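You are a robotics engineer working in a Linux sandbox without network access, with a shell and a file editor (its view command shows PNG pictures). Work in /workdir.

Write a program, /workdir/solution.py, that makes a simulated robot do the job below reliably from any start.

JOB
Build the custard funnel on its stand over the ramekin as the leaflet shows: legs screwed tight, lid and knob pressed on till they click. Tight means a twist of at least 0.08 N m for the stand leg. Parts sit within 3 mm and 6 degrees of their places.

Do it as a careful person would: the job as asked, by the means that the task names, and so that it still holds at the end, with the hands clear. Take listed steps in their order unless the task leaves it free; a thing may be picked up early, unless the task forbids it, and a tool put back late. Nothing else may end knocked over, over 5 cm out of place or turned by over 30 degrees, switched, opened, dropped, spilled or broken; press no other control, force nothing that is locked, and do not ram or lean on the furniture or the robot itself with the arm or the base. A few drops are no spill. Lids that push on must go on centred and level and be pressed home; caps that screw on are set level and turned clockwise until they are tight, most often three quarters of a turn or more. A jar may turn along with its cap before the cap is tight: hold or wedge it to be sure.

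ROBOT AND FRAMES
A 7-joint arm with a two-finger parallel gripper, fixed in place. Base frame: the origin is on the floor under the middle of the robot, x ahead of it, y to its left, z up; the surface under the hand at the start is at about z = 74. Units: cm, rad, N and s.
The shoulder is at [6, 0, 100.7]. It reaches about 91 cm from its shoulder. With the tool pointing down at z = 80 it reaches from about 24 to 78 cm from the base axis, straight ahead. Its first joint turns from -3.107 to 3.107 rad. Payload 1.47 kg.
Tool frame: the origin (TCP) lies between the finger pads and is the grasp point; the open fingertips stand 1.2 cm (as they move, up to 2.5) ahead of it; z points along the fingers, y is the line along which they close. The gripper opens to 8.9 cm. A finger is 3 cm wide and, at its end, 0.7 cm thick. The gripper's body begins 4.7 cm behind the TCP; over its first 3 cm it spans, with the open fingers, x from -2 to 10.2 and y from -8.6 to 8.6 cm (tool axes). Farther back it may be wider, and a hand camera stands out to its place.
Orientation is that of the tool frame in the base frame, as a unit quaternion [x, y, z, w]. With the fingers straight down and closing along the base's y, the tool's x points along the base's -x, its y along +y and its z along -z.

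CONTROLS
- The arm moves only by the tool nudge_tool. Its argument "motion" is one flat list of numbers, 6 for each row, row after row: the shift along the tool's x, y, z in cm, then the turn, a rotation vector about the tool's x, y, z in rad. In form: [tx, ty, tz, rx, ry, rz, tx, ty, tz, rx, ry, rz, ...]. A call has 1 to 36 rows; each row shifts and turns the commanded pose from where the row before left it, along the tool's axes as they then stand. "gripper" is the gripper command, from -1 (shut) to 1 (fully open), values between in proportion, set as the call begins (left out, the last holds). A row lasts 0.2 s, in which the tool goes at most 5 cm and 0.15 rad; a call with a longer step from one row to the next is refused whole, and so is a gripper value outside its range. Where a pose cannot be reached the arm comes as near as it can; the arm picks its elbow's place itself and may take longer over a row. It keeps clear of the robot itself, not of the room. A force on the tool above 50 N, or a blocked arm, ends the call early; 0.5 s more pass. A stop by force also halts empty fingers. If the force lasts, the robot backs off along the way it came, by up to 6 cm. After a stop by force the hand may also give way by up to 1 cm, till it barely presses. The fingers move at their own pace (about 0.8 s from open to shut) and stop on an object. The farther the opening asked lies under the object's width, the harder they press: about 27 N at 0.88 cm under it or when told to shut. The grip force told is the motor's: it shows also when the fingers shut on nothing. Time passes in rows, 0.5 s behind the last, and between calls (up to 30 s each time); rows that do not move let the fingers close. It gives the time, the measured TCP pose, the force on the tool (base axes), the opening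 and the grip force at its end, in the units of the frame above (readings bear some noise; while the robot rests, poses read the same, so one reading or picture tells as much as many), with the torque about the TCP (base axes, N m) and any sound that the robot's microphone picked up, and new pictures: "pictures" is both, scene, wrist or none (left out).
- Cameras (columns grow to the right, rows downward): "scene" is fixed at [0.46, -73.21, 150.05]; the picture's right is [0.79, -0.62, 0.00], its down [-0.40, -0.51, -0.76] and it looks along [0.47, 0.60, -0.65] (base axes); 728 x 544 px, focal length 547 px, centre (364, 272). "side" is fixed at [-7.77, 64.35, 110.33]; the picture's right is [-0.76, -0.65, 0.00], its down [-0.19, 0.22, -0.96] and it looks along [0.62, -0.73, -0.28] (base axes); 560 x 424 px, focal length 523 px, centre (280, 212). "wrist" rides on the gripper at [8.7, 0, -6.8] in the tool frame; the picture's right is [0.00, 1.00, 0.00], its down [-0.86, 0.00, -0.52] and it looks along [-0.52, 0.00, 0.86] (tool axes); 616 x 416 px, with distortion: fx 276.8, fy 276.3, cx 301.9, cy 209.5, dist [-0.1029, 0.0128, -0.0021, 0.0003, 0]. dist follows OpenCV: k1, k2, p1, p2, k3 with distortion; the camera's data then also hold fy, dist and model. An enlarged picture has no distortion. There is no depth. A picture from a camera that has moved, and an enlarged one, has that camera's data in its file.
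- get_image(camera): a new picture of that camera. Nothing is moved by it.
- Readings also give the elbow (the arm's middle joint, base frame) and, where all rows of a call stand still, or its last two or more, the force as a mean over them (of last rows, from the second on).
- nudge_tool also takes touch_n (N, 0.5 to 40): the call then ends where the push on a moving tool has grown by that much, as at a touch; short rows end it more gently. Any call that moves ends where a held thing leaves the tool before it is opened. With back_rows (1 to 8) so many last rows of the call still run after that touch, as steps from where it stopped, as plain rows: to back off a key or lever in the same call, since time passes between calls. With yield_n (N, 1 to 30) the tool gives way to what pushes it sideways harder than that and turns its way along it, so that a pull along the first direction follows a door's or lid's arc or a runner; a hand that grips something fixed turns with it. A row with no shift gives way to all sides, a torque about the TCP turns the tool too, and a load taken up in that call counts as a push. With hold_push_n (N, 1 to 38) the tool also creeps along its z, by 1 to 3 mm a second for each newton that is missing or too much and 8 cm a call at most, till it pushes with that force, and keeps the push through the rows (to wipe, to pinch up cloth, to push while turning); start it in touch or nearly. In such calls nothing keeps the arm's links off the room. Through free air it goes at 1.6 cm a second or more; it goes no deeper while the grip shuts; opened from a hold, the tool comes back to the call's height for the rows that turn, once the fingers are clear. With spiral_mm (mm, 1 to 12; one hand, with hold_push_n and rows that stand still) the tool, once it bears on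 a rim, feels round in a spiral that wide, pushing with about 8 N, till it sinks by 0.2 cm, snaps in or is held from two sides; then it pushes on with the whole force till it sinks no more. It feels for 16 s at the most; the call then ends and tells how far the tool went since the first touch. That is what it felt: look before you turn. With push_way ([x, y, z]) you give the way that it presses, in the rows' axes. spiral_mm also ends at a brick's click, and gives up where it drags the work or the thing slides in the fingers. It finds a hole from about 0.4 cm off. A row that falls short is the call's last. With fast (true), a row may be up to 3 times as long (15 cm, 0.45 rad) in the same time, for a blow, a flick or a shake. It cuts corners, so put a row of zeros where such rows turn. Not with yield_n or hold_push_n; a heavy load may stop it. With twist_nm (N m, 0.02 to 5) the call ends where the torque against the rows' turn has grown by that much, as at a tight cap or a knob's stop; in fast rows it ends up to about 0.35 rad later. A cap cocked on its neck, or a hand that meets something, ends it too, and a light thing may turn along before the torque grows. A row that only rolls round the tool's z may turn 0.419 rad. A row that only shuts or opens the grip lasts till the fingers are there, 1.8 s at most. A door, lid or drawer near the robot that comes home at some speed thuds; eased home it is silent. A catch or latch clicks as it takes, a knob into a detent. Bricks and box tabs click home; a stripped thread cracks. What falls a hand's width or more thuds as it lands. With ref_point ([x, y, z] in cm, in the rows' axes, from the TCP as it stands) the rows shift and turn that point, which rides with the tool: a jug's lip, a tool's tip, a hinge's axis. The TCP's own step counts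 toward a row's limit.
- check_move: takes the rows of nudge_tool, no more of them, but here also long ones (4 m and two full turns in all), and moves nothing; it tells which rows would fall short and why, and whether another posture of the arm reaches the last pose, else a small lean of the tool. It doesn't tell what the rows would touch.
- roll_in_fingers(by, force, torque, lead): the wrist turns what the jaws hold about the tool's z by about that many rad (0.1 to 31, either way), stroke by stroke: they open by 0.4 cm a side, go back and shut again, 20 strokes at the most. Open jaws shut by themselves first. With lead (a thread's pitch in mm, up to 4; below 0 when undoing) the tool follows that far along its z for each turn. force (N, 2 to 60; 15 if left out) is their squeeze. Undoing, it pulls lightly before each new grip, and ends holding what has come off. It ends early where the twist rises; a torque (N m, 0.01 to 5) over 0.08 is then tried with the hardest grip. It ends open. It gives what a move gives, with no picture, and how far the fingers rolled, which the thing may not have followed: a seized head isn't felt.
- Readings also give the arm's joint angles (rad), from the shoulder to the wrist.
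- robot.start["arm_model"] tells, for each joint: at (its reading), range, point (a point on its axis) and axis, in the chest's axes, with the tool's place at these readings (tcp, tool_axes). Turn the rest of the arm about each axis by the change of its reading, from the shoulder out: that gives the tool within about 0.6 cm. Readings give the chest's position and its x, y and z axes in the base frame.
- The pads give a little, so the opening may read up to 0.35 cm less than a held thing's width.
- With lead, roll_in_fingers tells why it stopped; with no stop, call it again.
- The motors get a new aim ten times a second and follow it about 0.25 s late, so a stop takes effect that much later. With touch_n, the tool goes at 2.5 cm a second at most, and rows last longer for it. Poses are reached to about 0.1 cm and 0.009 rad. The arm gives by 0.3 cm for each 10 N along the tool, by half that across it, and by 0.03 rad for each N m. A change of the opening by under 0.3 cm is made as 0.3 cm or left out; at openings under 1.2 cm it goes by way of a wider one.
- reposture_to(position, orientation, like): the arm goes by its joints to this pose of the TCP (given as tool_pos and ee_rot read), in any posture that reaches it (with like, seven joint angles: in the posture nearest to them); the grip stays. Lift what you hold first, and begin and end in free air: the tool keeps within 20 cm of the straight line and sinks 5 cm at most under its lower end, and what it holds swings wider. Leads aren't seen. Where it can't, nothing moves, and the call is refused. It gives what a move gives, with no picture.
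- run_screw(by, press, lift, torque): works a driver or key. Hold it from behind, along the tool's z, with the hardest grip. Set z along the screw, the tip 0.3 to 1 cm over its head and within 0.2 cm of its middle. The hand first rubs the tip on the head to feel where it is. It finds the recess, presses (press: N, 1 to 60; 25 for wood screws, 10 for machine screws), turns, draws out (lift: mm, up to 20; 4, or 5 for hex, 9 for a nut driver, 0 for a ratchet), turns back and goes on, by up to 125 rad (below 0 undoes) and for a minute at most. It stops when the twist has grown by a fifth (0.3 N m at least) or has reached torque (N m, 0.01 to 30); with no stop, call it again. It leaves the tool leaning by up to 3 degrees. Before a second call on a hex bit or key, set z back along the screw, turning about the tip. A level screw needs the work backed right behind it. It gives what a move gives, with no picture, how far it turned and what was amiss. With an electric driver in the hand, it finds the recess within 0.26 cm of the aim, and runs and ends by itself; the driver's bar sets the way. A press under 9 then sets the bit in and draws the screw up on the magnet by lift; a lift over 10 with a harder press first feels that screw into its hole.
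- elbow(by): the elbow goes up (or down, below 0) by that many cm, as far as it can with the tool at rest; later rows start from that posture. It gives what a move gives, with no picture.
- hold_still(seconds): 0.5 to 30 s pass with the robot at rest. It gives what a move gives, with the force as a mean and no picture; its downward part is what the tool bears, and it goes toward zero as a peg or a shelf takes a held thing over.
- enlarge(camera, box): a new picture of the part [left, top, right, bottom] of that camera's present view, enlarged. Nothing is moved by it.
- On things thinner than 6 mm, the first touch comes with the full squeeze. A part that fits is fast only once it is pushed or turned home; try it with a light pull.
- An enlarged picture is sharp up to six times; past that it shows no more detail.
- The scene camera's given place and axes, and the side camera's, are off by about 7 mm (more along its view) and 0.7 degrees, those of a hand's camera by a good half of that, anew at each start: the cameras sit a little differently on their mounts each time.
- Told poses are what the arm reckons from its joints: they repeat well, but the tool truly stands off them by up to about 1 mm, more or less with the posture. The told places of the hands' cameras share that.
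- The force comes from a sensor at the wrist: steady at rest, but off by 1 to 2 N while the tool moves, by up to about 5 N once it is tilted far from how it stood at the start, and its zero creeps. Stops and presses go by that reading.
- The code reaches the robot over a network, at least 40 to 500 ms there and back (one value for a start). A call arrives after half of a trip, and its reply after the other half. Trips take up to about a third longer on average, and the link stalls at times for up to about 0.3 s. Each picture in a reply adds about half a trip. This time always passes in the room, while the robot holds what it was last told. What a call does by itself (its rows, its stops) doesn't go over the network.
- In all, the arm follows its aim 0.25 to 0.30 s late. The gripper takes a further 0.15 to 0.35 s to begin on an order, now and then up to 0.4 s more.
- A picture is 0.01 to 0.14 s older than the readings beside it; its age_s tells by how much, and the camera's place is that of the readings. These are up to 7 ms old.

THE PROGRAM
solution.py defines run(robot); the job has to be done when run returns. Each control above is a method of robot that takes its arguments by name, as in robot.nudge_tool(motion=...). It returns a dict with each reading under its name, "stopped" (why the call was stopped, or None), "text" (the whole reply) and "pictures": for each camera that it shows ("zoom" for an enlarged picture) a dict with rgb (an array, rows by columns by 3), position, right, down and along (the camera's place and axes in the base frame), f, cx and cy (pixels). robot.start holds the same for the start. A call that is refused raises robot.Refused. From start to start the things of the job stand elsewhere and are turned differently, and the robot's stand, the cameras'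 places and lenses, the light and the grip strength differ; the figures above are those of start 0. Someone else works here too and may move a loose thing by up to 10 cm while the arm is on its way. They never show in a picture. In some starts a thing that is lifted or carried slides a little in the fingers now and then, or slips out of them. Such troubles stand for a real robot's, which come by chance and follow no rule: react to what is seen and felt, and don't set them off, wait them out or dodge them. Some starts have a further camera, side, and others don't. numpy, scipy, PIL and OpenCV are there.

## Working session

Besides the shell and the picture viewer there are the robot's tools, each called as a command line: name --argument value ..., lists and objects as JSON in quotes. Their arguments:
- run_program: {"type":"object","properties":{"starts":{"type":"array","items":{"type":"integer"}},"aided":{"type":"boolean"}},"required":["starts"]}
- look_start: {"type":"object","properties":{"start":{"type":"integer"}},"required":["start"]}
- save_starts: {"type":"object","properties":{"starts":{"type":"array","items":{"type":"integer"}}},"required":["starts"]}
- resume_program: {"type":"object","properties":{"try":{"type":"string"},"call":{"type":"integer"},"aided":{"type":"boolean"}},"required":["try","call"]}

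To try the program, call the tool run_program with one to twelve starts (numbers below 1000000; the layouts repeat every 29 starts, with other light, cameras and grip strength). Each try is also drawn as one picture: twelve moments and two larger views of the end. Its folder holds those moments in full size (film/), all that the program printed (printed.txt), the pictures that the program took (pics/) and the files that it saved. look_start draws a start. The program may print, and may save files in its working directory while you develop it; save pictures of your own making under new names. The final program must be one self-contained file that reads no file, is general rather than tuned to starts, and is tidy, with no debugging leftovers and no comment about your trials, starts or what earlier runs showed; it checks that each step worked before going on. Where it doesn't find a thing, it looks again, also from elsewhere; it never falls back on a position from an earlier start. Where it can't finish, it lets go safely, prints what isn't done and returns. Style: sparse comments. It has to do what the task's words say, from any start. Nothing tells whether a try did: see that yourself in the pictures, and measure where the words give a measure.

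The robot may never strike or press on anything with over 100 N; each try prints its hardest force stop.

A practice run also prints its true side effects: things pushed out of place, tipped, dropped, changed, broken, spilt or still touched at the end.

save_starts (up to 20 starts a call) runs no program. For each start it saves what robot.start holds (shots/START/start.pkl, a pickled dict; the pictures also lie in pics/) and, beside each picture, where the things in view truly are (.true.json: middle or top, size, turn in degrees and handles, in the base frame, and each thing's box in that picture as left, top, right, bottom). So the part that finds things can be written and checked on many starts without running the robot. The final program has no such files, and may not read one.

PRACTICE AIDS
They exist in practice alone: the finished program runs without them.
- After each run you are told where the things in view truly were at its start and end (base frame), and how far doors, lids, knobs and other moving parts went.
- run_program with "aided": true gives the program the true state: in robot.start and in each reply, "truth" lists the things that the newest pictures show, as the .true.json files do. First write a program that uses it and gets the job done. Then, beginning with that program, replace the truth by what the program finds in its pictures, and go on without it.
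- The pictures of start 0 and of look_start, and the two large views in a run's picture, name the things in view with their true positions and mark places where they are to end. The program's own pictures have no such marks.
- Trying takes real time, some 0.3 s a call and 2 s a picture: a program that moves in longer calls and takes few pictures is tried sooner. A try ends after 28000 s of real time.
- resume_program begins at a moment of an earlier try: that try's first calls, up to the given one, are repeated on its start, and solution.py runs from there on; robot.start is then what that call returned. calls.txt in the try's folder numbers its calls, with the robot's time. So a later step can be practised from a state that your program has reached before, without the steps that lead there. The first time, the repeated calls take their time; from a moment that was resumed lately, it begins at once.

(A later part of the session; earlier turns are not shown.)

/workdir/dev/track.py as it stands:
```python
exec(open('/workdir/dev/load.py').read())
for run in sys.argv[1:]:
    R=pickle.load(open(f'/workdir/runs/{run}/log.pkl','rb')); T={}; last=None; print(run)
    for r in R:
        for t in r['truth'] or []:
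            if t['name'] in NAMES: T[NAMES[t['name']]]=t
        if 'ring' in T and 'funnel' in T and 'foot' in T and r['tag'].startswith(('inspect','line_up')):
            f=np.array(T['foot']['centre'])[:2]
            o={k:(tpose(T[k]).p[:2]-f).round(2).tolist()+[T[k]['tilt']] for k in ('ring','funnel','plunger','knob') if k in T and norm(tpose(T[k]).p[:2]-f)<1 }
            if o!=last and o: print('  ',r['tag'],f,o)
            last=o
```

run_program --starts '[65,44,46,47,71,72,87,88,90,92,95,96]' --aided true

```text
start 65: the program ran to its end; ended at 955 s after 432 calls; force stops 0; side effects: none; picture: runs/023_start65/film.png
truly, at the start (base frame, cm): stand foot middle [40.1, -10.0, 75.1], turned -118.0 degrees; orange ramekin middle [27.4, 8.8, 77.3], turned 164.0 degrees; stand ring middle [37.0, 26.1, 76.3], turned -89.0 degrees; steel funnel middle [43.8, 10.9, 80.8], turned -89.0 degrees; plunger middle [51.8, -27.5, 82.4], turned -90.0 degrees; strainer disc middle [40.2, -28.9, 76.6], turned 177.0 degrees; coil spring middle [59.7, -36.9, 75.6], turned -178.0 degrees; spring collar middle [51.8, -40.5, 76.1], turned -90.0 degrees; finger bar middle [43.3, -38.5, 76.2], turned -90.0 degrees; stand leg middle [50.9, 31.4, 82.7], turned -89.0 degrees; stand leg middle [51.0, 25.4, 82.7], turned -89.0 degrees; stand leg middle [51.1, 19.4, 82.7], turned -89.0 degrees; funnel lid middle [29.0, -49.9, 76.1], turned -128.0 degrees; plunger knob middle [59.8, -47.7, 75.5], turned -14.0 degrees; funnel leaflet middle [69.1, -7.9, 87.3], turned -94.0 degrees; funnel valve board middle [40.3, -38.5, 75.6], turned -90.0 degrees
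truly, at the end (base frame, cm): stand foot middle [40.1, -10.0, 75.1], turned -119.0 degrees; orange ramekin middle [40.1, -10.0, 77.6], turned 88.0 degrees; stand ring middle [41.0, -10.5, 89.8], turned -119.0 degrees; steel funnel middle [40.0, -10.0, 86.6], turned -126.0 degrees; plunger middle [40.0, -10.0, 88.6], turned -73.0 degrees; strainer disc middle [40.0, -10.0, 90.0], turned -171.0 degrees; coil spring middle [40.0, -10.0, 89.6], turned 168.0 degrees; spring collar middle [40.1, -10.1, 91.6], turned -92.0 degrees; finger bar middle [40.1, -10.0, 94.4], turned 60.0 degrees; stand leg middle [34.5, -13.4, 83.1], turned -19.0 degrees; stand leg middle [40.0, -3.4, 83.1], turned 49.0 degrees; stand leg middle [45.9, -13.2, 83.1], turned 28.0 degrees; funnel lid middle [40.0, -10.0, 92.7], turned -87.0 degrees; plunger knob middle [40.1, -10.1, 96.4], turned -1.0 degrees; funnel leaflet middle [69.1, -7.9, 87.3], turned -94.0 degrees; funnel stand board middle [39.6, 19.6, 76.7], turned -89.0 degrees
The funnel is built.

start 44: the program ran to its end; ended at 1088 s after 432 calls; force stops 0; side effects: none; picture: runs/023_start44/film.png
truly, at the start (base frame, cm): stand foot middle [54.7, 25.6, 75.1], turned -41.0 degrees; orange ramekin middle [30.7, 29.2, 77.3], turned 41.0 degrees; stand ring middle [25.9, 48.3, 76.3], turned -47.0 degrees; steel funnel middle [41.1, 41.5, 80.8], turned -47.0 degrees; plunger middle [71.1, 19.9, 82.4], turned -42.0 degrees; strainer disc middle [59.7, 9.7, 76.6], turned 129.0 degrees; coil spring middle [76.1, 9.9, 76.5], turned -145.0 degrees; spring collar middle [80.8, 11.2, 76.1], turned -42.0 degrees; finger bar middle [73.6, 6.2, 76.2], turned -42.0 degrees; stand leg middle [32.8, 61.5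, 82.7], turned -47.0 degrees; stand leg middle [36.9, 57.1, 82.7], turned -47.0 degrees; stand leg middle [41.0, 52.7, 82.7], turned -47.0 degrees; funnel lid middle [75.5, -6.7, 76.1], turned 137.0 degrees; plunger knob middle [83.0, 0.4, 76.4], turned 43.0 degrees; funnel stand board middle [32.2, 45.2, 76.7], turned -47.0 degrees
truly, at the end (base frame, cm): stand foot middle [54.6, 25.6, 75.1], turned -40.0 degrees; orange ramekin middle [54.6, 25.7, 77.6], turned 3.0 degrees; stand ring middle [55.2, 26.2, 89.8], turned -40.0 degrees; steel funnel middle [54.6, 25.5, 86.6], turned -69.0 degrees; plunger middle [54.6, 25.5, 88.6], turned -23.0 degrees; strainer disc middle [54.6, 25.5, 90.0], turned 160.0 degrees; coil spring middle [54.6, 25.5, 89.6], turned -139.0 degrees; spring collar middle [54.7, 25.4, 91.6], turned -17.0 degrees; finger bar middle [54.7, 25.5, 94.4], turned -42.0 degrees; stand leg middle [56.8, 19.4, 83.1], turned 69.0 degrees; stand leg middle [48.1, 26.8, 83.1], turned 94.0 degrees; stand leg middle [58.9, 30.6, 83.1], turned 87.0 degrees; funnel lid middle [54.6, 25.5, 92.7], turned -174.0 degrees; plunger knob middle [54.7, 25.5, 96.4], turned 68.0 degrees; funnel stand board middle [32.2, 45.2, 76.7], turned -47.0 degrees; funnel leaflet middle [70.2, 53.1, 87.3], turned -31.0 degrees
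The funnel is built.

start 46: the program ran to its end; ended at 936 s after 434 calls; force stops 0; side effects: none; picture: runs/023_start46/film.png
truly, at the start (base frame, cm): stand foot middle [47.9, 19.7, 75.1], turned -61.0 degrees; orange ramekin middle [27.0, 26.0, 77.3], turned 45.0 degrees; stand ring middle [22.8, 42.9, 76.3], turned -40.0 degrees; steel funnel middle [38.7, 38.0, 80.8], turned -40.0 degrees; plunger middle [71.3, 17.2, 82.4], turned -48.0 degrees; strainer disc middle [61.7, 2.4, 76.6], turned 57.0 degrees; coil spring middle [78.9, 14.5, 76.5], turned 16.0 degrees; spring collar middle [80.0, 7.5, 76.1], turned -48.0 degrees; finger bar middle [72.3, 3.3, 76.2], turned -48.0 degrees; stand leg middle [28.1, 56.9, 82.7], turned -40.0 degrees; stand leg middle [32.6, 53.0, 82.7], turned -40.0 degrees; stand leg middle [37.2, 49.1, 82.7], turned -40.0 degrees; funnel lid middle [73.8, -11.3, 76.1], turned -18.0 degrees; plunger knob middle [85.1, -0.6, 76.4], turned -121.0 degrees; funnel stand board middle [29.4, 40.7, 76.7], turned -40.0 degrees; funnel leaflet middle [67.8, 48.6, 87.3], turned -52.0 degrees
truly, at the end (base frame, cm): stand foot middle [48.0, 19.7, 75.1], turned -61.0 degrees; orange ramekin middle [47.9, 19.7, 77.6], turned 6.0 degrees; stand ring middle [48.8, 20.2, 89.8], turned -61.0 degrees; steel funnel middle [48.1, 19.9, 86.6], turned -58.0 degrees; plunger middle [48.1, 19.9, 88.6], turned -35.0 degrees; strainer disc middle [48.1, 19.9, 90.0], turned 84.0 degrees; coil spring middle [48.0, 19.8, 89.6], turned 16.0 degrees; spring collar middle [48.0, 19.9, 91.6], turned -8.0 degrees; finger bar middle [48.1, 19.9, 94.4], turned -62.0 degrees; stand leg middle [47.9, 13.1, 83.1], turned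 65.0 degrees; stand leg middle [42.3, 23.1, 83.1], turned 94.0 degrees; stand leg middle [53.7, 22.9, 83.1], turned 73.0 degrees; funnel lid middle [48.1, 19.9, 92.7], turned 9.0 degrees; plunger knob middle [48.0, 19.9, 96.4], turned -102.0 degrees; funnel valve board middle [70.1, 1.3, 75.6], turned -48.0 degrees
The funnel is built.

start 47: the program ran to its end; ended at 915 s after 431 calls; force stops 0; side effects: none; picture: runs/023_start47/film.png
truly, at the start (base frame, cm): stand foot middle [46.2, 32.8, 75.1], turned -164.0 degrees; orange ramekin middle [19.2, 30.7, 77.3], turned 160.0 degrees; stand ring middle [16.1, 51.4, 76.3], turned -45.0 degrees; steel funnel middle [31.5, 45.3, 80.8], turned -45.0 degrees; plunger middle [63.6, 22.8, 82.4], turned -46.0 degrees; strainer disc middle [47.4, 2.1, 76.6], turned -121.0 degrees; coil spring middle [59.7, 9.2, 76.5], turned -159.0 degrees; spring collar middle [72.6, 13.4, 76.1], turned -46.0 degrees; finger bar middle [65.0, 9.0, 76.2], turned -46.0 degrees; stand leg middle [22.5, 64.9, 82.7], turned -45.0 degrees; stand leg middle [26.7, 60.7, 82.7], turned -45.0 degrees; stand leg middle [31.0, 56.4, 82.7], turned -45.0 degrees; funnel lid middle [60.9, -9.0, 76.1], turned -83.0 degrees; plunger knob middle [72.5, 25.6, 75.5], turned -45.0 degrees; funnel stand board middle [22.5, 48.6, 76.7], turned -45.0 degrees
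truly, at the end (base frame, cm): stand foot middle [46.2, 32.8, 75.1], turned -164.0 degrees; orange ramekin middle [46.1, 32.9, 77.6], turned 109.0 degrees; stand ring middle [46.9, 33.6, 89.8], turned -44.0 degrees; steel funnel middle [46.3, 32.9, 86.6], turned -64.0 degrees; plunger middle [46.3, 32.9, 88.6], turned -42.0 degrees; strainer disc middle [46.3, 32.9, 90.0], turned -74.0 degrees; coil spring middle [46.3, 32.9, 89.6], turned -135.0 degrees; spring collar middle [46.3, 32.9, 91.6], turned -28.0 degrees; finger bar middle [46.3, 32.9, 94.4], turned -44.0 degrees; stand leg middle [48.0, 26.5, 83.1], turned 25.0 degrees; stand leg middle [39.8, 34.4, 83.1], turned 101.0 degrees; stand leg middle [50.8, 37.6, 83.1], turned 101.0 degrees; funnel lid middle [46.3, 32.9, 92.7], turned -33.0 degrees; plunger knob middle [46.3, 32.9, 96.4], turned -22.0 degrees; funnel leaflet middle [60.5, 54.7, 87.3], turned -44.0 degrees; funnel stand board middle [22.5, 48.7, 76.7], turned -45.0 degrees
The funnel is built.

start 71: the program ran to its end; ended at 1059 s after 431 calls; force stops 0; side effects: none; picture: runs/023_start71/film.png
truly, at the start (base frame, cm): stand foot middle [47.1, 32.4, 75.1], turned -131.0 degrees; orange ramekin middle [17.2, 33.8, 77.3], turned 125.0 degrees; stand ring middle [15.6, 51.5, 76.3], turned -48.0 degrees; steel funnel middle [30.7, 44.5, 80.8], turned -48.0 degrees; plunger middle [62.8, 24.4, 82.4], turned -43.0 degrees; strainer disc middle [45.5, 8.9, 76.6], turned 60.0 degrees; coil spring middle [87.8, 11.7, 75.6], turned 145.0 degrees; spring collar middle [72.3, 15.5, 76.1], turned -43.0 degrees; finger bar middle [65.0, 10.7, 76.2], turned -43.0 degrees; stand leg middle [22.8, 64.6, 82.7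], turned -48.0 degrees; stand leg middle [26.8, 60.2, 82.7], turned -48.0 degrees; stand leg middle [30.8, 55.7, 82.7], turned -48.0 degrees; funnel lid middle [72.8, 1.1, 76.1], turned 65.0 degrees; plunger knob middle [59.2, -9.6, 76.4], turned 56.0 degrees; funnel leaflet middle [58.2, 54.0, 87.3], turned -46.0 degrees; funnel stand board middle [21.9, 48.4, 76.7], turned -48.0 degrees
truly, at the end (base frame, cm): stand foot middle [47.1, 32.5, 75.1], turned -130.0 degrees; orange ramekin middle [47.0, 32.4, 77.6], turned 101.0 degrees; stand ring middle [47.3, 33.3, 89.8], turned -10.0 degrees; steel funnel middle [47.0, 32.3, 86.6], turned -78.0 degrees; plunger middle [47.0, 32.3, 88.6], turned -33.0 degrees; strainer disc middle [47.0, 32.3, 90.0], turned 69.0 degrees; coil spring middle [46.9, 32.3, 89.6], turned -179.0 degrees; spring collar middle [47.0, 32.3, 91.6], turned -12.0 degrees; finger bar middle [47.0, 32.3, 94.4], turned -70.0 degrees; stand leg middle [52.1, 28.2, 83.1], turned 36.0 degrees; stand leg middle [40.9, 30.2, 83.1], turned 104.0 degrees; stand leg middle [48.3, 39.0, 83.1], turned 96.0 degrees; funnel lid middle [47.0, 32.3, 92.7], turned 113.0 degrees; plunger knob middle [47.1, 32.3, 96.4], turned 113.0 degrees; funnel leaflet middle [58.2, 54.0, 87.3], turned -46.0 degrees; funnel stand board middle [21.9, 48.4, 76.7], turned -48.0 degrees
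The funnel is built.

start 72: the program ran to its end; ended at 963 s after 467 calls; force stops 0; side effects: funnel lid is still touched; picture: runs/023_start72/film.png
truly, at the start (base frame, cm): stand foot middle [51.4, 27.3, 75.1], turned -48.0 degrees; orange ramekin middle [30.8, 32.1, 77.3], turned -44.0 degrees; stand ring middle [24.7, 48.2, 76.3], turned -44.0 degrees; steel funnel middle [40.3, 42.4, 80.8], turned -44.0 degrees; plunger middle [70.4, 20.4, 82.4], turned -40.0 degrees; strainer disc middle [55.5, 4.8, 76.6], turned 151.0 degrees; coil spring middle [77.2, -4.9, 76.5], turned -37.0 degrees; spring collar middle [80.3, 12.0, 76.1], turned -40.0 degrees; finger bar middle [73.3, 6.8, 76.2], turned -40.0 degrees; stand leg middle [30.8, 61.8, 82.7], turned -44.0 degrees; stand leg middle [35.2, 57.7, 82.7], turned -44.0 degrees; stand leg middle [39.5, 53.5, 82.7], turned -44.0 degrees; funnel lid middle [68.8, -8.3, 76.1], turned 39.0 degrees; plunger knob middle [87.7, 2.3, 76.4], turned 129.0 degrees; funnel valve board middle [71.4, 4.5, 75.6], turned -40.0 degrees
truly, at the end (base frame, cm): stand foot middle [51.5, 27.3, 75.1], turned -48.0 degrees; orange ramekin middle [51.4, 27.3, 77.6], turned -94.0 degrees; stand ring middle [52.2, 28.0, 89.8], turned -48.0 degrees; steel funnel middle [51.7, 27.5, 86.6], turned -48.0 degrees; plunger middle [51.7, 27.5, 88.6], turned -25.0 degrees; strainer disc middle [51.7, 27.5, 90.0], turned 177.0 degrees; coil spring middle [51.7, 27.5, 89.6], turned -1.0 degrees; spring collar middle [51.8, 27.5, 91.6], turned -30.0 degrees; finger bar middle [51.8, 27.5, 94.4], turned -46.0 degrees; stand leg middle [52.9, 20.8, 83.1], turned 80.0 degrees; stand leg middle [45.2,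 29.3, 83.1], turned 104.0 degrees; stand leg middle [56.4, 31.7, 83.1], turned 83.0 degrees; funnel lid middle [51.7, 27.5, 92.7], turned 67.0 degrees; plunger knob middle [87.7, 2.3, 76.4], turned 129.0 degrees; funnel leaflet middle [74.9, 44.9, 87.3], turned -51.0 degrees; funnel stand board middle [31.2, 45.6, 76.7], turned -44.0 degrees
bar: it is not in its place
bar: the fingers missed it
bar: the fingers missed it
bar: the fingers missed it
bar: the fingers missed it
bar: the fingers missed it
bar: the fingers missed it

start 87: the program ran to its end; ended at 958 s after 438 calls; force stops 0; side effects: none; picture: runs/023_start87/film.png
truly, at the start (base frame, cm): stand foot middle [47.8, -10.4, 75.1], turned -81.0 degrees; orange ramekin middle [36.6, 9.4, 77.3], turned 161.0 degrees; stand ring middle [42.3, 26.3, 76.3], turned -87.0 degrees; steel funnel middle [49.6, 11.3, 80.8], turned -87.0 degrees; plunger middle [56.8, -27.5, 82.4], turned -90.0 degrees; strainer disc middle [30.6, -27.1, 76.6], turned 51.0 degrees; coil spring middle [51.9, -48.8, 76.5], turned 110.0 degrees; spring collar middle [56.8, -40.5, 76.1], turned -90.0 degrees; finger bar middle [48.3, -38.5, 76.2], turned -90.0 degrees; stand leg middle [56.1, 31.9, 82.7], turned -87.0 degrees; stand leg middle [56.4, 25.9, 82.7], turned -87.0 degrees; stand leg middle [56.7, 19.9, 82.7], turned -87.0 degrees; funnel lid middle [44.3, -53.8, 76.1], turned 7.0 degrees; plunger knob middle [41.1, -35.0, 76.4], turned -78.0 degrees; funnel valve board middle [45.3, -38.5, 75.6], turned -90.0 degrees
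truly, at the end (base frame, cm): stand foot middle [47.7, -10.4, 75.1], turned -82.0 degrees; orange ramekin middle [47.8, -10.4, 77.6], turned 124.0 degrees; stand ring middle [47.4, -11.3, 89.8], turned 158.0 degrees; steel funnel middle [47.7, -10.5, 86.6], turned -104.0 degrees; plunger middle [47.7, -10.5, 88.6], turned -61.0 degrees; strainer disc middle [47.7, -10.5, 90.0], turned 82.0 degrees; coil spring middle [47.7, -10.5, 89.6], turned 172.0 degrees; spring collar middle [47.7, -10.5, 91.6], turned -78.0 degrees; finger bar middle [47.7, -10.5, 94.4], turned -82.0 degrees; stand leg middle [45.3, -16.5, 83.1], turned 23.0 degrees; stand leg middle [43.7, -5.2, 83.1], turned 37.0 degrees; stand leg middle [54.3, -9.4, 83.1], turned 46.0 degrees; funnel lid middle [47.7, -10.5, 92.7], turned 33.0 degrees; plunger knob middle [47.8, -10.5, 96.4], turned -61.0 degrees; funnel stand board middle [45.2, 19.9, 76.7], turned -87.0 degrees; funnel leaflet middle [76.5, -15.4, 87.3], turned -97.0 degrees
The funnel is built.

start 88: the program ran to its end; ended at 990 s after 447 calls; force stops 0; side effects: none; picture: runs/023_start88/film.png
truly, at the start (base frame, cm): stand foot middle [37.4, 38.5, 75.1], turned 10.0 degrees; orange ramekin middle [16.9, 46.0, 77.3], turned -45.0 degrees; stand ring middle [11.2, 62.2, 76.3], turned -45.0 degrees; steel funnel middle [26.7, 56.0, 80.8], turned -45.0 degrees; plunger middle [59.6, 34.9, 82.4], turned -45.0 degrees; strainer disc middle [53.7, 29.3, 76.6], turned 165.0 degrees; coil spring middle [73.2, 12.9, 76.5], turned 96.0 degrees; spring collar middle [68.8, 25.7, 76.1], turned -45.0 degrees; finger bar middle [61.4, 21.1, 76.2], turned -45.0 degrees; stand leg middle [17.6, 75.7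, 82.7], turned -45.0 degrees; stand leg middle [21.9, 71.4, 82.7], turned -45.0 degrees; stand leg middle [26.1, 67.2, 82.7], turned -45.0 degrees; funnel lid middle [62.8, 3.8, 76.1], turned 150.0 degrees; plunger knob middle [67.9, 32.7, 76.4], turned -2.0 degrees; funnel valve board middle [59.3, 19.0, 75.6], turned -45.0 degrees; funnel leaflet middle [55.3, 66.6, 87.3], turned -50.0 degrees
truly, at the end (base frame, cm): stand foot middle [37.4, 38.4, 75.1], turned 9.0 degrees; orange ramekin middle [37.4, 38.3, 77.6], turned -68.0 degrees; stand ring middle [38.2, 38.0, 89.8], turned -111.0 degrees; steel funnel middle [37.3, 38.3, 86.6], turned -59.0 degrees; plunger middle [37.3, 38.3, 88.6], turned -37.0 degrees; strainer disc middle [37.3, 38.3, 90.0], turned -164.0 degrees; coil spring middle [37.3, 38.3, 89.6], turned 124.0 degrees; spring collar middle [37.4, 38.3, 91.6], turned -11.0 degrees; finger bar middle [37.3, 38.3, 94.4], turned 129.0 degrees; stand leg middle [43.6, 36.0, 83.1], turned 28.0 degrees; stand leg middle [32.3, 34.2, 83.1], turned 31.0 degrees; stand leg middle [36.4, 44.9, 83.1], turned 111.0 degrees; funnel lid middle [37.3, 38.3, 92.7], turned -176.0 degrees; plunger knob middle [37.4, 38.3, 96.4], turned 12.0 degrees; funnel stand board middle [17.6, 59.4, 76.7], turned -45.0 degrees
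The funnel is built.

start 90: the program ran to its end; ended at 938 s after 442 calls; force stops 0; side effects: none; picture: runs/023_start90/film.png
truly, at the start (base frame, cm): stand foot middle [39.6, -4.5, 75.1], turned -90.0 degrees; orange ramekin middle [32.6, 12.5, 77.3], turned 161.0 degrees; stand ring middle [43.1, 28.1, 76.3], turned -89.0 degrees; steel funnel middle [50.0, 13.0, 80.8], turned -89.0 degrees; plunger middle [57.1, -20.9, 82.4], turned -92.0 degrees; strainer disc middle [32.8, -25.3, 76.6], turned -163.0 degrees; coil spring middle [62.5, -42.6, 74.6], turned -92.0 degrees; spring collar middle [56.6, -33.9, 76.1], turned -92.0 degrees; finger bar middle [48.2, -31.5, 76.2], turned -92.0 degrees; stand leg middle [57.1, 33.5, 82.7], turned -89.0 degrees; stand leg middle [57.2, 27.5, 82.7], turned -89.0 degrees; stand leg middle [57.3, 21.5, 82.7], turned -89.0 degrees; funnel lid middle [51.3, -42.8, 76.1], turned 175.0 degrees; plunger knob middle [64.8, -40.1, 75.5], turned -178.0 degrees; funnel stand board middle [45.8, 21.7, 76.7], turned -89.0 degrees; funnel leaflet middle [74.9, 1.1, 87.3], turned -87.0 degrees
truly, at the end (base frame, cm): stand foot middle [39.5, -4.3, 75.1], turned -91.0 degrees; orange ramekin middle [39.5, -4.4, 77.6], turned 114.0 degrees; stand ring middle [40.5, -4.3, 89.8], turned -90.0 degrees; steel funnel middle [39.6, -4.3, 86.6], turned -94.0 degrees; plunger middle [39.6, -4.3, 88.6], turned -72.0 degrees; strainer disc middle [39.6, -4.4, 90.0], turned -118.0 degrees; coil spring middle [39.5, -4.3, 89.6], turned -69.0 degrees; spring collar middle [39.6, -4.3, 91.6], turned -71.0 degrees; finger bar middle [39.6, -4.3, 94.4], turned -91.0 degrees; stand leg middle [36.1, -10.0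, 83.1], turned -29.0 degrees; stand leg middle [36.2, 1.4, 83.1], turned 53.0 degrees; stand leg middle [46.1, -4.4, 83.1], turned 50.0 degrees; funnel lid middle [39.6, -4.3, 92.7], turned -143.0 degrees; plunger knob middle [39.6, -4.3, 96.4], turned -157.0 degrees; funnel valve board middle [45.2, -31.4, 75.6], turned -92.0 degrees
spring: the fingers met something
The funnel is built.

start 92: the program ran to its end; ended at 1039 s after 442 calls; force stops 0; side effects: none; picture: runs/023_start92/film.png
truly, at the start (base frame, cm): stand foot middle [39.3, -4.2, 75.1], turned -108.0 degrees; orange ramekin middle [25.2, 14.2, 77.3], turned 56.0 degrees; stand ring middle [37.7, 30.0, 76.3], turned -90.0 degrees; steel funnel middle [44.3, 14.7, 80.8], turned -90.0 degrees; plunger middle [51.4, -22.6, 82.4], turned -86.0 degrees; strainer disc middle [27.8, -25.1, 76.6], turned -28.0 degrees; coil spring middle [39.6, -30.5, 76.5], turned -86.0 degrees; spring collar middle [52.2, -35.6, 76.1], turned -86.0 degrees; finger bar middle [43.6, -34.1, 76.2], turned -86.0 degrees; stand leg middle [51.8, 35.0, 82.7], turned -90.0 degrees; stand leg middle [51.8, 29.0, 82.7], turned -90.0 degrees; stand leg middle [51.8, 23.0, 82.7], turned -90.0 degrees; funnel lid middle [41.5, -45.3, 76.1], turned -86.0 degrees; plunger knob middle [55.6, -30.6, 76.4], turned -99.0 degrees; funnel stand board middle [40.3, 23.5, 76.7], turned -90.0 degrees; funnel leaflet middle [73.4, -9.0, 87.3], turned -95.0 degrees
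truly, at the end (base frame, cm): stand foot middle [39.2, -4.3, 75.1], turned -107.0 degrees; orange ramekin middle [39.2, -4.4, 77.6], turned 31.0 degrees; stand ring middle [40.2, -4.6, 89.8], turned -107.0 degrees; steel funnel middle [39.3, -4.4, 86.6], turned -122.0 degrees; plunger middle [39.3, -4.4, 88.6], turned -60.0 degrees; strainer disc middle [39.3, -4.4, 90.0], turned -11.0 degrees; coil spring middle [39.3, -4.3, 89.6], turned -52.0 degrees; spring collar middle [39.4, -4.3, 91.6], turned -67.0 degrees; finger bar middle [39.3, -4.4, 94.4], turned 73.0 degrees; stand leg middle [45.6, -6.3, 83.1], turned -3.0 degrees; stand leg middle [34.4, -8.8, 83.1], turned -27.0 degrees; stand leg middle [37.7, 2.1, 83.1], turned 64.0 degrees; funnel lid middle [39.3, -4.4, 92.7], turned -25.0 degrees; plunger knob middle [39.4, -4.4, 96.4], turned -87.0 degrees; funnel valve board middle [40.6, -34.3, 75.6], turned -86.0 degrees
The funnel is built.

start 95: the program ran to its end; ended at 1121 s after 449 calls; force stops 0; side effects: none; picture: runs/023_start95/film.png
truly, at the start (base frame, cm): stand foot middle [48.7, -10.7, 75.1], turned -112.0 degrees; orange ramekin middle [33.3, 9.7, 77.3], turned 35.0 degrees; stand ring middle [42.6, 24.9, 76.3], turned -91.0 degrees; steel funnel middle [48.7, 9.4, 80.8], turned -91.0 degrees; plunger middle [57.2, -30.0, 82.4], turned -93.0 degrees; strainer disc middle [32.9, -30.7, 76.6], turned 159.0 degrees; coil spring middle [51.1, -53.0, 76.5], turned -158.0 degrees; spring collar middle [56.5, -43.0, 76.1], turned -93.0 degrees; finger bar middle [48.1, -40.6, 76.2], turned -93.0 degrees; stand leg middle [56.7, 29.5, 82.7], turned -91.0 degrees; stand leg middle [56.6, 23.6, 82.7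], turned -91.0 degrees; stand leg middle [56.4, 17.6, 82.7], turned -91.0 degrees; funnel lid middle [31.1, -46.9, 76.1], turned -2.0 degrees; plunger knob middle [68.8, -48.2, 75.2], turned -80.0 degrees; funnel stand board middle [45.0, 18.3, 76.7], turned -91.0 degrees
truly, at the end (base frame, cm): stand foot middle [48.5, -10.7, 75.1], turned -112.0 degrees; orange ramekin middle [48.5, -10.6, 77.6], turned -24.0 degrees; stand ring middle [49.4, -11.0, 89.8], turned -112.0 degrees; steel funnel middle [48.6, -10.5, 86.6], turned -129.0 degrees; plunger middle [48.6, -10.5, 88.6], turned -62.0 degrees; strainer disc middle [48.6, -10.5, 90.0], turned -170.0 degrees; coil spring middle [48.6, -10.5, 89.6], turned -118.0 degrees; spring collar middle [48.7, -10.4, 91.6], turned -84.0 degrees; finger bar middle [48.6, -10.5, 94.4], turned -53.0 degrees; stand leg middle [54.6, -13.1, 83.1], turned -38.0 degrees; stand leg middle [43.3, -14.7, 83.1], turned 35.0 degrees; stand leg middle [47.6, -4.1, 83.1], turned 46.0 degrees; funnel lid middle [48.6, -10.5, 92.7], turned 37.0 degrees; plunger knob middle [48.7, -10.4, 96.4], turned -17.0 degrees; funnel valve board middle [45.1, -40.5, 75.6], turned -93.0 degrees; funnel leaflet middle [78.4, -10.1, 87.3], turned -80.0 degrees
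The funnel is built.

start 96: the program ran to its end; ended at 1021 s after 472 calls; force stops 0; side effects: none; picture: runs/023_start96/film.png
truly, at the start (base frame, cm): stand foot middle [34.0, 40.8, 75.1], turned 64.0 degrees; orange ramekin middle [10.8, 44.8, 77.3], turned 123.0 degrees; stand ring middle [6.4, 61.1, 76.3], turned -44.0 degrees; steel funnel middle [22.0, 55.1, 80.8], turned -44.0 degrees; plunger middle [53.0, 34.9, 82.4], turned -47.0 degrees; strainer disc middle [42.8, 24.9, 76.6], turned -162.0 degrees; coil spring middle [37.9, 11.1, 76.5], turned 151.0 degrees; spring collar middle [61.9, 25.4, 76.1], turned -47.0 degrees; finger bar middle [54.4, 21.1, 76.2], turned -47.0 degrees; stand leg middle [12.5, 74.6, 82.7], turned -44.0 degrees; stand leg middle [16.9, 70.5, 82.7], turned -44.0 degrees; stand leg middle [21.2, 66.3, 82.7], turned -44.0 degrees; funnel lid middle [70.7, 21.0, 76.0], turned -23.0 degrees; plunger knob middle [63.7, 10.7, 76.4], turned 174.0 degrees; funnel valve board middle [52.2, 19.0, 75.6], turned -47.0 degrees; funnel leaflet middle [59.5, 54.8, 87.3], turned -37.0 degrees
truly, at the end (base frame, cm): stand foot middle [33.9, 40.8, 75.1], turned 65.0 degrees; orange ramekin middle [33.8, 40.9, 77.6], turned 67.0 degrees; stand ring middle [34.6, 41.4, 89.8], turned -55.0 degrees; steel funnel middle [33.8, 40.8, 86.6], turned -58.0 degrees; plunger middle [33.9, 40.8, 88.6], turned -30.0 degrees; strainer disc middle [33.9, 40.8, 90.0], turned -151.0 degrees; coil spring middle [33.9, 40.9, 89.6], turned -175.0 degrees; spring collar middle [33.9, 40.9, 91.6], turned -23.0 degrees; finger bar middle [33.9, 40.8, 94.4], turned 126.0 degrees; stand leg middle [34.4, 34.2, 83.1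], turned 57.0 degrees; stand leg middle [27.9, 43.6, 83.1], turned 57.0 degrees; stand leg middle [39.3, 44.6, 83.1], turned 52.0 degrees; funnel lid middle [33.8, 40.8, 92.7], turned 10.0 degrees; plunger knob middle [33.9, 40.9, 96.4], turned -136.0 degrees; funnel stand board middle [12.8, 58.4, 76.7], turned -44.0 degrees; funnel leaflet middle [59.5, 54.8, 87.3], turned -37.0 degrees
strainer: it does not go down
The funnel is built.
```

```bash
cd /workdir; cat > dev/p.sh <<'EOF'
#!/bin/bash
# p.sh RUN part : the log of one part
awk "/== mount/{f=0} /== mount $2/{f=1} f" /workdir/runs/$1/out.txt | sed -E "s/ j \[[^]]*\]//; s/'push_way': \[[^]]*\], //; s/; the commanded pose.*//; s/the force on the tool changed by as much as was asked/touch/; s/'gripper': (-?[0-9]\.[0-9]{1,2})[0-9]*/g\1/; s/\['mean force.*//; s/ cpu [0-9.]*//; s/ +/ /g; s/\[ /[/g; s/ \]/]/g" | cut -c1-${W:-170}
EOF
chmod +x dev/p.sh; dev/p.sh 023_start72 bar | head -62; python3 dev/track.py 023_start72 023_start46
```

```text
== mount bar call 384
 #385 t815.3 n9 {g1.0} [69.29 12.65 85.93] F [0.6 -0.2 0.2] Mz 0.0 w 8.88 
 #387 t817.3 n6 {g1.0} [70.42 0.26 85.98] F [0.5 -0.1 0.2] Mz 0.0 w 8.88 
 settle bar 0.67 [73.38 6.77 76.16] by [0. -0.03 -0.04] err [0.08 -0.03 -0.04] tilt 1.4/0
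 settle bar 0.66 [73.38 6.77 76.17] by [0. -0.03 -0.03] err [0.08 -0.03 -0.03] tilt 1.8/0
 settle bar 0.34 [70.9 8.91 76.21] by [-0.23 0.11 0.01] err [-2.4 2.11 0.01] tilt 4.1/0
 settle bar 0.66 [73.38 6.78 76.17] by [0. 0. 0.01] err [0.08 -0.02 -0.03] tilt 2.0/0
 > examine bar 0 
 > choose_hold bar cost 1.33 lean 0.00 head -0.81 open 3.6 contact [-0. 0. 1.54]
 #389 t821.3 n9 {g-0.19} [73.41 6.66 80.53] F [0.5 0. 0.3] Mz 0.01 w 3.56 
 settle bar 0.70 [73.32 6.85 76.17] by [-0.06 0.07 0.] err [0.02 0.05 -0.03] tilt 0.0/0
 #391 t824.2 n11 {'touch_n': 4} [73.31 6.94 77.73] F [0.3 -0.2 0.1] Mz 0.01 w 3.56 
 #392 t825.6 n1 {g-1.0} [73.31 6.94 77.75] F [0.4 -0.1 0.2] Mz 0.01 w 1.8 
 #393 t826.4 n1 [73.29 6.94 78.06] F [0.4 -0.3 0.1] Mz 0.01 w 1.8 
 #394 t830.0 n15 {'touch_n': 6} [73.32 6.8 82.85] F [0.3 -0.3 -0.1] Mz 0.0 w 1.8 
 > fetch bar 
 #395 t834.6 n19 [51.42 27.24 102.02] F [0.3 -0.2 0.2] Mz 0.0 w 1.8 
 > track_stand True 0.55 [51.58 27.33 89.87] 42.1 err [0.07 -0.05 0.07] tilt 0.4/0
 > check_grip bar by [0.06 0.01 0.01] err [0.02 0.1 -0.04] tilt 0.5/0
 #398 t837.2 n7 {'touch_n': 5} [51.43 27.33 99.93] F [0.7 -0.3 0.1] Mz 0.01 w 1.8 
 > track_stand True 0.55 [51.57 27.33 89.87] 42.1 err [0.06 -0.05 0.07] tilt 0.4/0
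 > check_grip bar by [0.01 0.03 0.04] err [0.04 0.02 0.01] tilt 0.3/0
 > line_up bar 0 [1.23 1.57 0.6 0.]
 #401 t838.5 n1 [51.37 27.36 98.97] F [0.2 -0.2 0.4] Mz 0.0 w 1.8 
 #402 t843.1 n20 {'touch_n': 3} [51.46 27.27 96.47] F [0.4 -0.2 0.5] Mz 0.0 w 1.8 
 > lower bar 
 #403 t844.5 n1 {g-0.19} [51.46 27.27 96.47] F [0.5 -0.2 0.4] Mz 0.0 w 3.56 
 #404 t845.6 n2 [51.44 27.27 100.41] F [0.7 -0.4 0.1] Mz 0.0 w 3.56 
 #405 t849.1 n14 {g1.0} [45.06 29.79 101.94] F [0.7 -0.1 0.3] Mz 0.0 w 8.88 
 #407 t850.9 n5 {g1.0} [50.57 20.41 101.87] F [0.8 -0.2 0.4] Mz 0.0 w 8.88 
 > track_stand 0.5 True 0.45 [51.62 27.28 89.87] 42.2 err [0.11 -0.1 0.07] tilt 0.4/0
 settle funnel 0.55 [51.47 27.2 86.59] by [-0.05 -0.03 0.] err [0.07 -0.1 -0.01] tilt 0.7/0
 settle plunger 0.30 [51.56 27.18 88.68] by [-0. 0. 0.] err [0.16 -0.12 0.08] tilt 0.5/0
 settle bar 0.52 [51.64 27.23 94.39] by [0.17 0.02 -0.01] err [0.14 -0.07 -0.01] tilt 6.5/0
 settle bar 0.53 [51.65 27.23 94.41] by [0.08 -0.04 -0.54] err [0.15 -0.07 0.01] tilt 6.4/0
 > inspect bar None
!! bar: it is not in its place
 #409 t853.4 n7 [50.54 20.34 108.02] F [0.5 -0.1 0.4] Mz 0.0 w 8.88 
 #410 t854.4 n2 {g1.0} [51.83 19.99 104.1] F [0.5 -0.2 0.3] Mz 0.01 w 8.88 
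 #412 t856.4 n6 {g1.0} [45.3 30.91 104.13] F [0.6 -0.3 0.6] Mz 0.0 w 8.88 
 settle bar 0.63 [51.64 27.28 94.46] by [-0. 0.05 0.07] err [0.14 -0.02 0.06] tilt 1.5/0
 settle bar 0.63 [51.64 27.28 94.45] by [-0. 0. -0.01] err [0.14 -0.02 0.05] tilt 1.5/0
 > examine bar 0 
 > choose_hold bar cost 1.73 lean 0.00 head -1.34 open 3.6 contact [-0. 0. 1.54]
 #414 t862.1 n14 {g-0.19} [51.62 27.19 98.89] F [0.4 -0.1 0.4] Mz -0.01 w 3.56 
 settle bar 0.70 [51.57 27.33 94.45] by [-0.06 0.05 -0.] err [0.07 0.03 0.05] tilt 0.0/0
 #416 t865.1 n11 {'touch_n': 4} [51.61 27.38 96.02] F [0.3 0. 0.3] Mz 0.01 w 3.56 
 #417 t866.5 n1 {g-1.0} [51.57 27.35 96.02] F [-0.5 -1.1 0.9] Mz 0.01 w 2.44 
!! bar: the fingers missed it
 #418 t867.9 n1 {g-0.19} [51.57 27.36 96.02] F [0.7 -0.4 0.4] Mz 0.0 w 3.56 
 #419 t870.4 n9 [51.62 27.32 105.02] F [0.5 -0.2 0.2] Mz 0.01 w 3.56 
 #420 t873.7 n13 {g1.0} [45.3 30.81 104.2] F [0.8 -0.2 0.5] Mz 0.0 w 8.88 
 #422 t875.6 n6 {g1.0} [51.92 20.05 104.18] F [0.4 -0.1 0.2] Mz 0.0 w 8.88 
 settle bar 0.64 [51.77 27.38 94.44] by [0.14 0.1 -0.01] err [0.07 -0.02 0.04] tilt 1.7/0
 settle bar 0.63 [51.77 27.38 94.44] by [0. 0. 0.] err [0.07 -0.02 0.04] tilt 1.6/0
 > examine bar 0 
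 > choose_hold bar cost 1.96 lean 0.00 head -1.34 open 3.6 contact [-0. 0. 1.54]
 #424 t881.7 n14 {g-0.19} [51.75 27.35 98.92] F [0.6 -0.1 0.2] Mz 0.01 w 3.56 
 settle bar 0.68 [51.73 27.4 94.44] by [-0.04 0.02 -0.] err [0.03 0. 0.04] tilt 0.0/0
 #426 t884.6 n11 {'touch_n': 4} [51.74 27.44 96.] F [0.5 -0.1 0.2] Mz 0.01 w 3.56 
 #427 t885.9 n1 {g-1.0} [51.7 27.39 96.01] F [-1.6 -2. 0.8] Mz 0.01 w 2.44 
!! bar: the fingers missed it
023_start72
   line_up ring [51.5 27.3] {'ring': [0.02, 0.07, 0]}
   line_up ring [51.5 27.3] {'ring': [-0.09, 0.08, 0]}
   inspect ring [51.5 27.3] {'ring': [0.01, -0.02, 0]}
   line_up funnel [51.5 27.3] {'ring': [0.01, -0.02, 0], 'funnel': [0.1, -0.1, 0]}
   line_up funnel [51.5 27.3] {'ring': [0.01, -0.02, 0], 'funnel': [-0.1, 0.0, 0]}
   inspect funnel [51.5 27.3] {'ring': [0.01, -0.02, 0], 'funnel': [0.0, -0.1, 0]}
   line_up plunger [51.5 27.3] {'ring': [0.01, -0.02, 0], 'funnel': [0.0, -0.1, 0], 'plunger': [-0.1, -0.2, 0]}
   line_up plunger [51.5 27.3] {'ring': [0.01, -0.02, 0], 'funnel': [0.0, -0.1, 0], 'plunger': [-0.1, 0.0, 0]}
   inspect plunger [51.5 27.3] {'ring': [0.01, -0.02, 0], 'funnel': [-0.1, -0.1, 0], 'plunger': [0.0, -0.1, 1]}
   inspect lid [51.5 27.3] {'ring': [0.01, 0.08, 0], 'funnel': [-0.1, 0.0, 0], 'plunger': [-0.1, 0.0, 0]}
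023_start46
   line_up ring [48.  19.7] {'ring': [-0.21, -0.05, 0]}
   line_up ring [48.  19.7] {'ring': [-0.01, 0.15, 0]}
   inspect ring [48.  19.7] {'ring': [-0.01, 0.05, 0]}
   line_up funnel [48.  19.7] {'ring': [-0.01, 0.05, 0], 'funnel': [0.1, -0.1, 0]}
   line_up funnel [48.  19.7] {'ring': [-0.01, 0.05, 0], 'funnel': [0.1, 0.2, 1]}
   inspect funnel [48.  19.7] {'ring': [-0.01, 0.05, 0], 'funnel': [0.1, 0.1, 0]}
   line_up plunger [48.  19.7] {'ring': [-0.01, 0.05, 0], 'funnel': [0.1, 0.1, 0], 'plunger': [0.1, 0.1, 0]}
   line_up plunger [48.  19.7] {'ring': [-0.01, 0.05, 0], 'funnel': [0.1, 0.1, 0], 'plunger': [0.0, 0.2, 0]}
   inspect plunger [48.  19.7] {'ring': [-0.01, 0.05, 0], 'funnel': [0.1, 0.2, 0], 'plunger': [0.1, 0.2, 0]}
   inspect strainer [48.  19.7] {'ring': [-0.01, 0.05, 0], 'funnel': [0.1, 0.1, 0], 'plunger': [0.1, 0.2, 0]}
   inspect spring [48.  19.7] {'ring': [-0.01, 0.05, 0], 'funnel': [0.1, 0.1, 0], 'plunger': [0.1, 0.1, 0]}
   inspect collar [48.  19.7] {'ring': [-0.01, 0.05, 0], 'funnel': [0.1, 0.1, 0], 'plunger': [0.1, 0.2, 0]}
   inspect lid [48.  19.7] {'ring': [-0.01, 0.05, 0], 'funnel': [0.1, 0.2, 0], 'plunger': [0.0, 0.2, 0]}
   line_up knob [48.  19.7] {'ring': [-0.01, 0.05, 0], 'funnel': [0.1, 0.2, 0], 'plunger': [0.0, 0.2, 0], 'knob': [0.0, 0.3, 0]}
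   line_up knob [48.  19.7] {'ring': [-0.01, 0.05, 0], 'funnel': [0.1, 0.2, 0], 'plunger': [0.0, 0.2, 0], 'knob': [0.1, 0.2, 1]}
   inspect knob [48.  19.7] {'ring': [-0.01, 0.05, 0], 'funnel': [0.1, 0.2, 0], 'plunger': [0.1, 0.2, 0], 'knob': [0.0, 0.2, 0]}
```

```bash
cd /workdir && dev/p.sh 023_start90 spring | head -32; dev/p.sh 023_start96 strainer | grep -v settle | sed -n '8,60p'
```

```text
== mount spring call 305
 #306 t680.3 n24 {g1.0} [62.32 -35.3 82.76] F [0.4 0.4 0.1] Mz -0.02 w 8.83 
 #308 t682.0 n5 {g1.0} [55.45 -44.31 82.63] F [0.4 0.4 0.3] Mz -0.02 w 8.83 
 settle spring 0.27 [62.2 -42.5 74.5] by [-0.03 -0.08 -0.08] err [-0.3 0.1 -0.1] tilt 97.1/90
 settle spring 0.38 [62.3 -42.54 74.56] by [-0.05 -0. -0.02] err [-0.2 0.06 -0.04] tilt 90.5/90
 settle spring 0.23 [63.85 -42.56 74.57] by [-0.06 -0.02 -0.02] err [1.35 0.04 -0.03] tilt 90.3/90
 settle spring 0.38 [62.3 -42.54 74.56] by [-0. -0. 0.] err [-0.2 0.06 -0.04] tilt 90.9/90
 > examine spring 0 
 > choose_hold spring cost 7.25 lean 0.66 head 0.62 open 2.2 contact [-1.2 0. 2.23]
 #310 t691.7 n9 {g-0.50} [61.24 -42.51 79.59] F [0. 0. 0.5] Mz 0.0 w 2.18 
 settle spring 0.41 [62.25 -42.52 74.57] by [-0.04 0.02 0.] err [-0.25 0.08 -0.03] tilt 89.1/90
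 #312 t694.5 n10 {'touch_n': 4} [61.23 -42.51 77.65] F [0.3 0. 0.2] Mz -0.02 w 2.18 ["stopped in row 10: touch
!! spring: the fingers met something
 #313 t695.6 n1 {g-0.32} [61.25 -42.51 77.7] F [0.2 -0.2 1.] Mz -0.02 w 2.94 
 #314 t698.1 n9 [61.26 -42.42 86.7] F [0.2 0.5 0.3] Mz -0.06 w 2.94 
 #315 t700.6 n9 {g1.0} [55.56 -45.06 83.99] F [0.1 0.4 -0.2] Mz -0.02 w 8.9 
 #317 t702.4 n5 {g1.0} [62.36 -35.46 82.68] F [0.3 0.2 -0.2] Mz -0.01 w 8.9 
 settle spring 0.30 [62.27 -42.52 74.56] by [-0.02 0.02 -0.01] err [-0.23 0.08 -0.04] tilt 85.2/90
 settle spring 0.37 [62.32 -42.52 74.61] by [0.03 0.02 0.03] err [-0.18 0.08 0.01] tilt 91.2/90
 settle spring 0.21 [63.84 -42.53 74.54] by [-0.02 0.01 -0.04] err [1.34 0.07 -0.06] tilt 93.5/90
 settle spring 0.37 [62.33 -42.52 74.62] by [0.01 0. 0.01] err [-0.17 0.08 0.02] tilt 90.9/90
 > examine spring 0 
 > choose_hold spring cost 7.20 lean 0.65 head 0.62 open 2.2 contact [-1.2 0. 2.13]
 #319 t712.4 n9 {g-0.50} [61.44 -42.48 79.74] F [0.2 0. 0.4] Mz -0.02 w 2.21 
 settle spring 0.43 [62.26 -42.5 74.62] by [-0.07 0.01 0.] err [-0.24 0.1 0.02] tilt 89.1/90
 #321 t715.1 n10 {'touch_n': 4} [61.32 -42.41 77.03] F [0.5 -0.4 0.5] Mz 0.01 w 2.21 
 #322 t716.3 n1 {g-1.0} [61.33 -42.41 77.04] F [0.8 -0.4 0.8] Mz 0.01 w 1.15 
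 #323 t717.1 n1 [61.33 -42.4 77.24] F [-0.1 -0.1 0.5] Mz 0.0 w 1.15 
 #324 t720.7 n15 {'touch_n': 6} [61.21 -42.54 82.29] F [0.5 -0.3 0.2] Mz 0.01 w 1.15 
 > fetch spring 
 #325 t728.4 n24 [42.12 -4.29 102.65] F [0. 1.5 -0.5] Mz 0.16 w 1.15 
 > track_stand True 0.52 [39.54 -4.19 89.9] -0.5 err [-0.03 0.11 0.1] tilt 0.2/0
 #289 t658.9 n1 {g-1.0} [42.61 24.83 79.11] F [-0.3 0.7 0.6] Mz -0.01 w 3.0 
 #290 t659.7 n1 [42.61 24.82 79.41] F [-0.2 1. -0.3] Mz -0.02 w 3.0 
 #291 t663.4 n15 {'touch_n': 6} [42.66 24.9 84.29] F [-0.5 0.6 -0.3] Mz -0.02 w 3.0 
 > fetch strainer 
 #292 t667.5 n16 [33.75 40.96 104.] F [-0.3 0.6 0.] Mz -0.02 w 3.0 
 > track_stand True 0.53 [33.75 40.83 89.89] 34.7 err [-0.08 -0.03 0.09] tilt 0.7/0
 > check_grip strainer by [-0.07 0.01 -0.02] err [-0.1 -0.11 0.06] tilt 0.7/0
 #295 t670.3 n6 {'touch_n': 5} [33.99 40.86 102.05] F [-0.3 0.7 -0.2] Mz -0.01 w 3.0 
 > track_stand True 0.52 [33.74 40.83 89.89] 34.6 err [-0.1 -0.04 0.09] tilt 0.7/0
 > check_grip strainer by [-0.02 0.01 -0.03] err [-0.1 -0.1 -0.02] tilt 0.2/0
 > line_up strainer 0 [0.72 0. 0. 0.]
 #298 t672.0 n1 [33.86 40.93 101.18] F [-0.5 0.8 -0.2] Mz -0.01 w 3.0 
 #299 t679.9 n36 {'touch_n': 3} [33.9 40.83 96.57] F [-0.3 0.6 -0.1] Mz -0.02 w 3.0 
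 #300 t681.3 n36 {'touch_n': 3} [33.94 40.97 96.43] F [-0.4 0.4 0.4] Mz -0.02 w 3.0 ["stopped in row 4: touch
 #301 t682.1 n1 [33.92 40.94 96.84] F [-0.6 0.6 -0.3] Mz -0.03 w 3.0 
 #302 t684.0 n36 {'touch_n': 3} [33.74 40.97 96.43] F [-0.5 0.5 0.1] Mz -0.02 w 3.0 ["stopped in row 6: touch
 #303 t684.9 n1 [33.75 40.95 96.93] F [-0.5 0.5 -0.1] Mz -0.02 w 3.0 
 #304 t687.1 n36 {'touch_n': 3} [33.95 40.74 96.41] F [-0.7 0.7 0.7] Mz -0.02 w 3.0 ["stopped in row 8: touch
 #305 t687.9 n1 [33.92 40.7 96.83] F [-0.4 0.6 -0.5] Mz -0.02 w 3.0 
 #306 t689.8 n36 {'touch_n': 3} [33.97 40.99 96.43] F [-0.7 0.5 0.3] Mz -0.03 w 3.0 ["stopped in row 7: touch
 #307 t690.7 n1 [33.99 41.02 96.87] F [-0.4 0.7 -0.4] Mz -0.02 w 3.0 
 #308 t692.6 n36 {'touch_n': 3} [33.63 40.84 96.39] F [-0.3 0.5 0.6] Mz -0.02 w 3.0 ["stopped in row 7: touch
 #309 t693.5 n1 [33.61 40.85 96.8] F [-0.5 0.8 -0.1] Mz -0.02 w 3.0 
 #310 t695.8 n36 {'touch_n': 3} [34.1 40.75 96.42] F [-0.6 0.5 0.6] Mz -0.02 w 3.0 ["stopped in row 8: touch
 #311 t696.7 n1 [34.13 40.73 96.84] F [-0.5 0.7 -0.4] Mz -0.02 w 3.0 
 #312 t698.8 n36 {'touch_n': 3} [33.79 41.12 96.4] F [-0.5 0.4 0.4] Mz -0.02 w 3.0 ["stopped in row 8: touch
 #313 t699.6 n1 [33.8 41.14 96.85] F [-0.4 0.6 -0.3] Mz -0.01 w 3.0 
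 #314 t701.8 n36 {'touch_n': 3} [33.75 40.63 96.39] F [-0.5 0.5 0.3] Mz -0.01 w 3.0 ["stopped in row 8: touch
 #315 t702.6 n1 [33.73 40.57 96.82] F [-0.1 0.2 -0.2] Mz -0.02 w 3.0 
 #316 t704.8 n36 {'touch_n': 3} [34.2 41.05 96.42] F [-0.7 0.4 0.5] Mz -0.03 w 3.0 ["stopped in row 8: touch
 #317 t705.7 n1 [34.2 41.03 96.85] F [-0.4 0.7 -0.5] Mz -0.02 w 3.0 
 #318 t707.9 n36 {'touch_n': 3} [33.56 41. 96.42] F [-0.5 0.4 0.3] Mz -0.03 w 3.0 ["stopped in row 7: touch
 #319 t708.7 n1 [33.57 40.98 96.83] F [-0.6 0.5 -0.4] Mz -0.03 w 3.0 
 #320 t711.0 n36 {'touch_n': 3} [33.99 40.62 96.42] F [-0.7 0.2 0.3] Mz -0.02 w 3.0 ["stopped in row 8: touch
 #321 t711.8 n1 [34. 40.6 96.82] F [-0.4 0.4 -0.4] Mz -0.03 w 3.0 
 #322 t713.9 n36 {'touch_n': 3} [33.98 41.2 96.41] F [-0.7 0.2 0.4] Mz -0.02 w 3.0 ["stopped in row 7: touch
 #323 t714.7 n1 [33.99 41.21 96.82] F [-0.6 0.5 -0.5] Mz -0.02 w 3.0 
 #324 t716.9 n36 {'touch_n': 3} [33.56 40.71 96.39] F [-0.4 0.5 0.2] Mz -0.01 w 3.0 ["stopped in row 7: touch
 #325 t717.8 n1 [33.57 40.7 96.85] F [0. 0.6 -0.8] Mz -0.02 w 3.0 
!! strainer: it does not go down
 #326 t720.2 n9 [33.59 40.72 105.85] F [-0.4 0.3 -0.5] Mz -0.02 w 3.0 
 #327 t722.3 n6 [33.92 40.85 104.14] F [-0.3 0.4 0.] Mz -0.02 w 3.0 
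 > track_stand True 0.59 [33.77 40.87 89.89] 34.9 err [-0.07 0. 0.09] tilt 0.7/0
 > check_grip strainer by [0.03 -0.04 0.05] err [-0.2 -0.02 0.02] tilt 0.8/0
 #330 t725.4 n7 {'touch_n': 5} [33.94 40.98 102.09] F [-0.5 0.4 -0.3] Mz -0.01 w 3.0 
 > track_stand True 0.60 [33.76 40.85 89.89] 34.9 err [-0.08 -0.02 0.09] tilt 0.7/0
 > check_grip strainer by [-0.03 -0.01 -0.03] err [-0.14 -0.1 0.04] tilt 0.4/1
 > line_up strainer 1 [0.75 5.89 0. 0.]
 #333 t727.1 n1 [33.82 40.91 101.07] F [-0.3 0.5 -0.4] Mz -0.02 w 3.0 
 #334 t735.0 n36 {'touch_n': 3} [33.95 40.91 96.59] F [-0.4 0.5 -0.4] Mz -0.02 w 3.0 
 #335 t742.2 n36 {'touch_n': 3} [33.82 40.93 92.54] F [-0.6 0.2 -0.4] Mz -0.02 w 3.0 ["stopped in row 33: touch
 > lower strainer 
 #336 t743.7 n1 {g0.07} [33.83 40.93 92.55] F [-0.4 0.7 -0.1] Mz -0.02 w 4.8 
```

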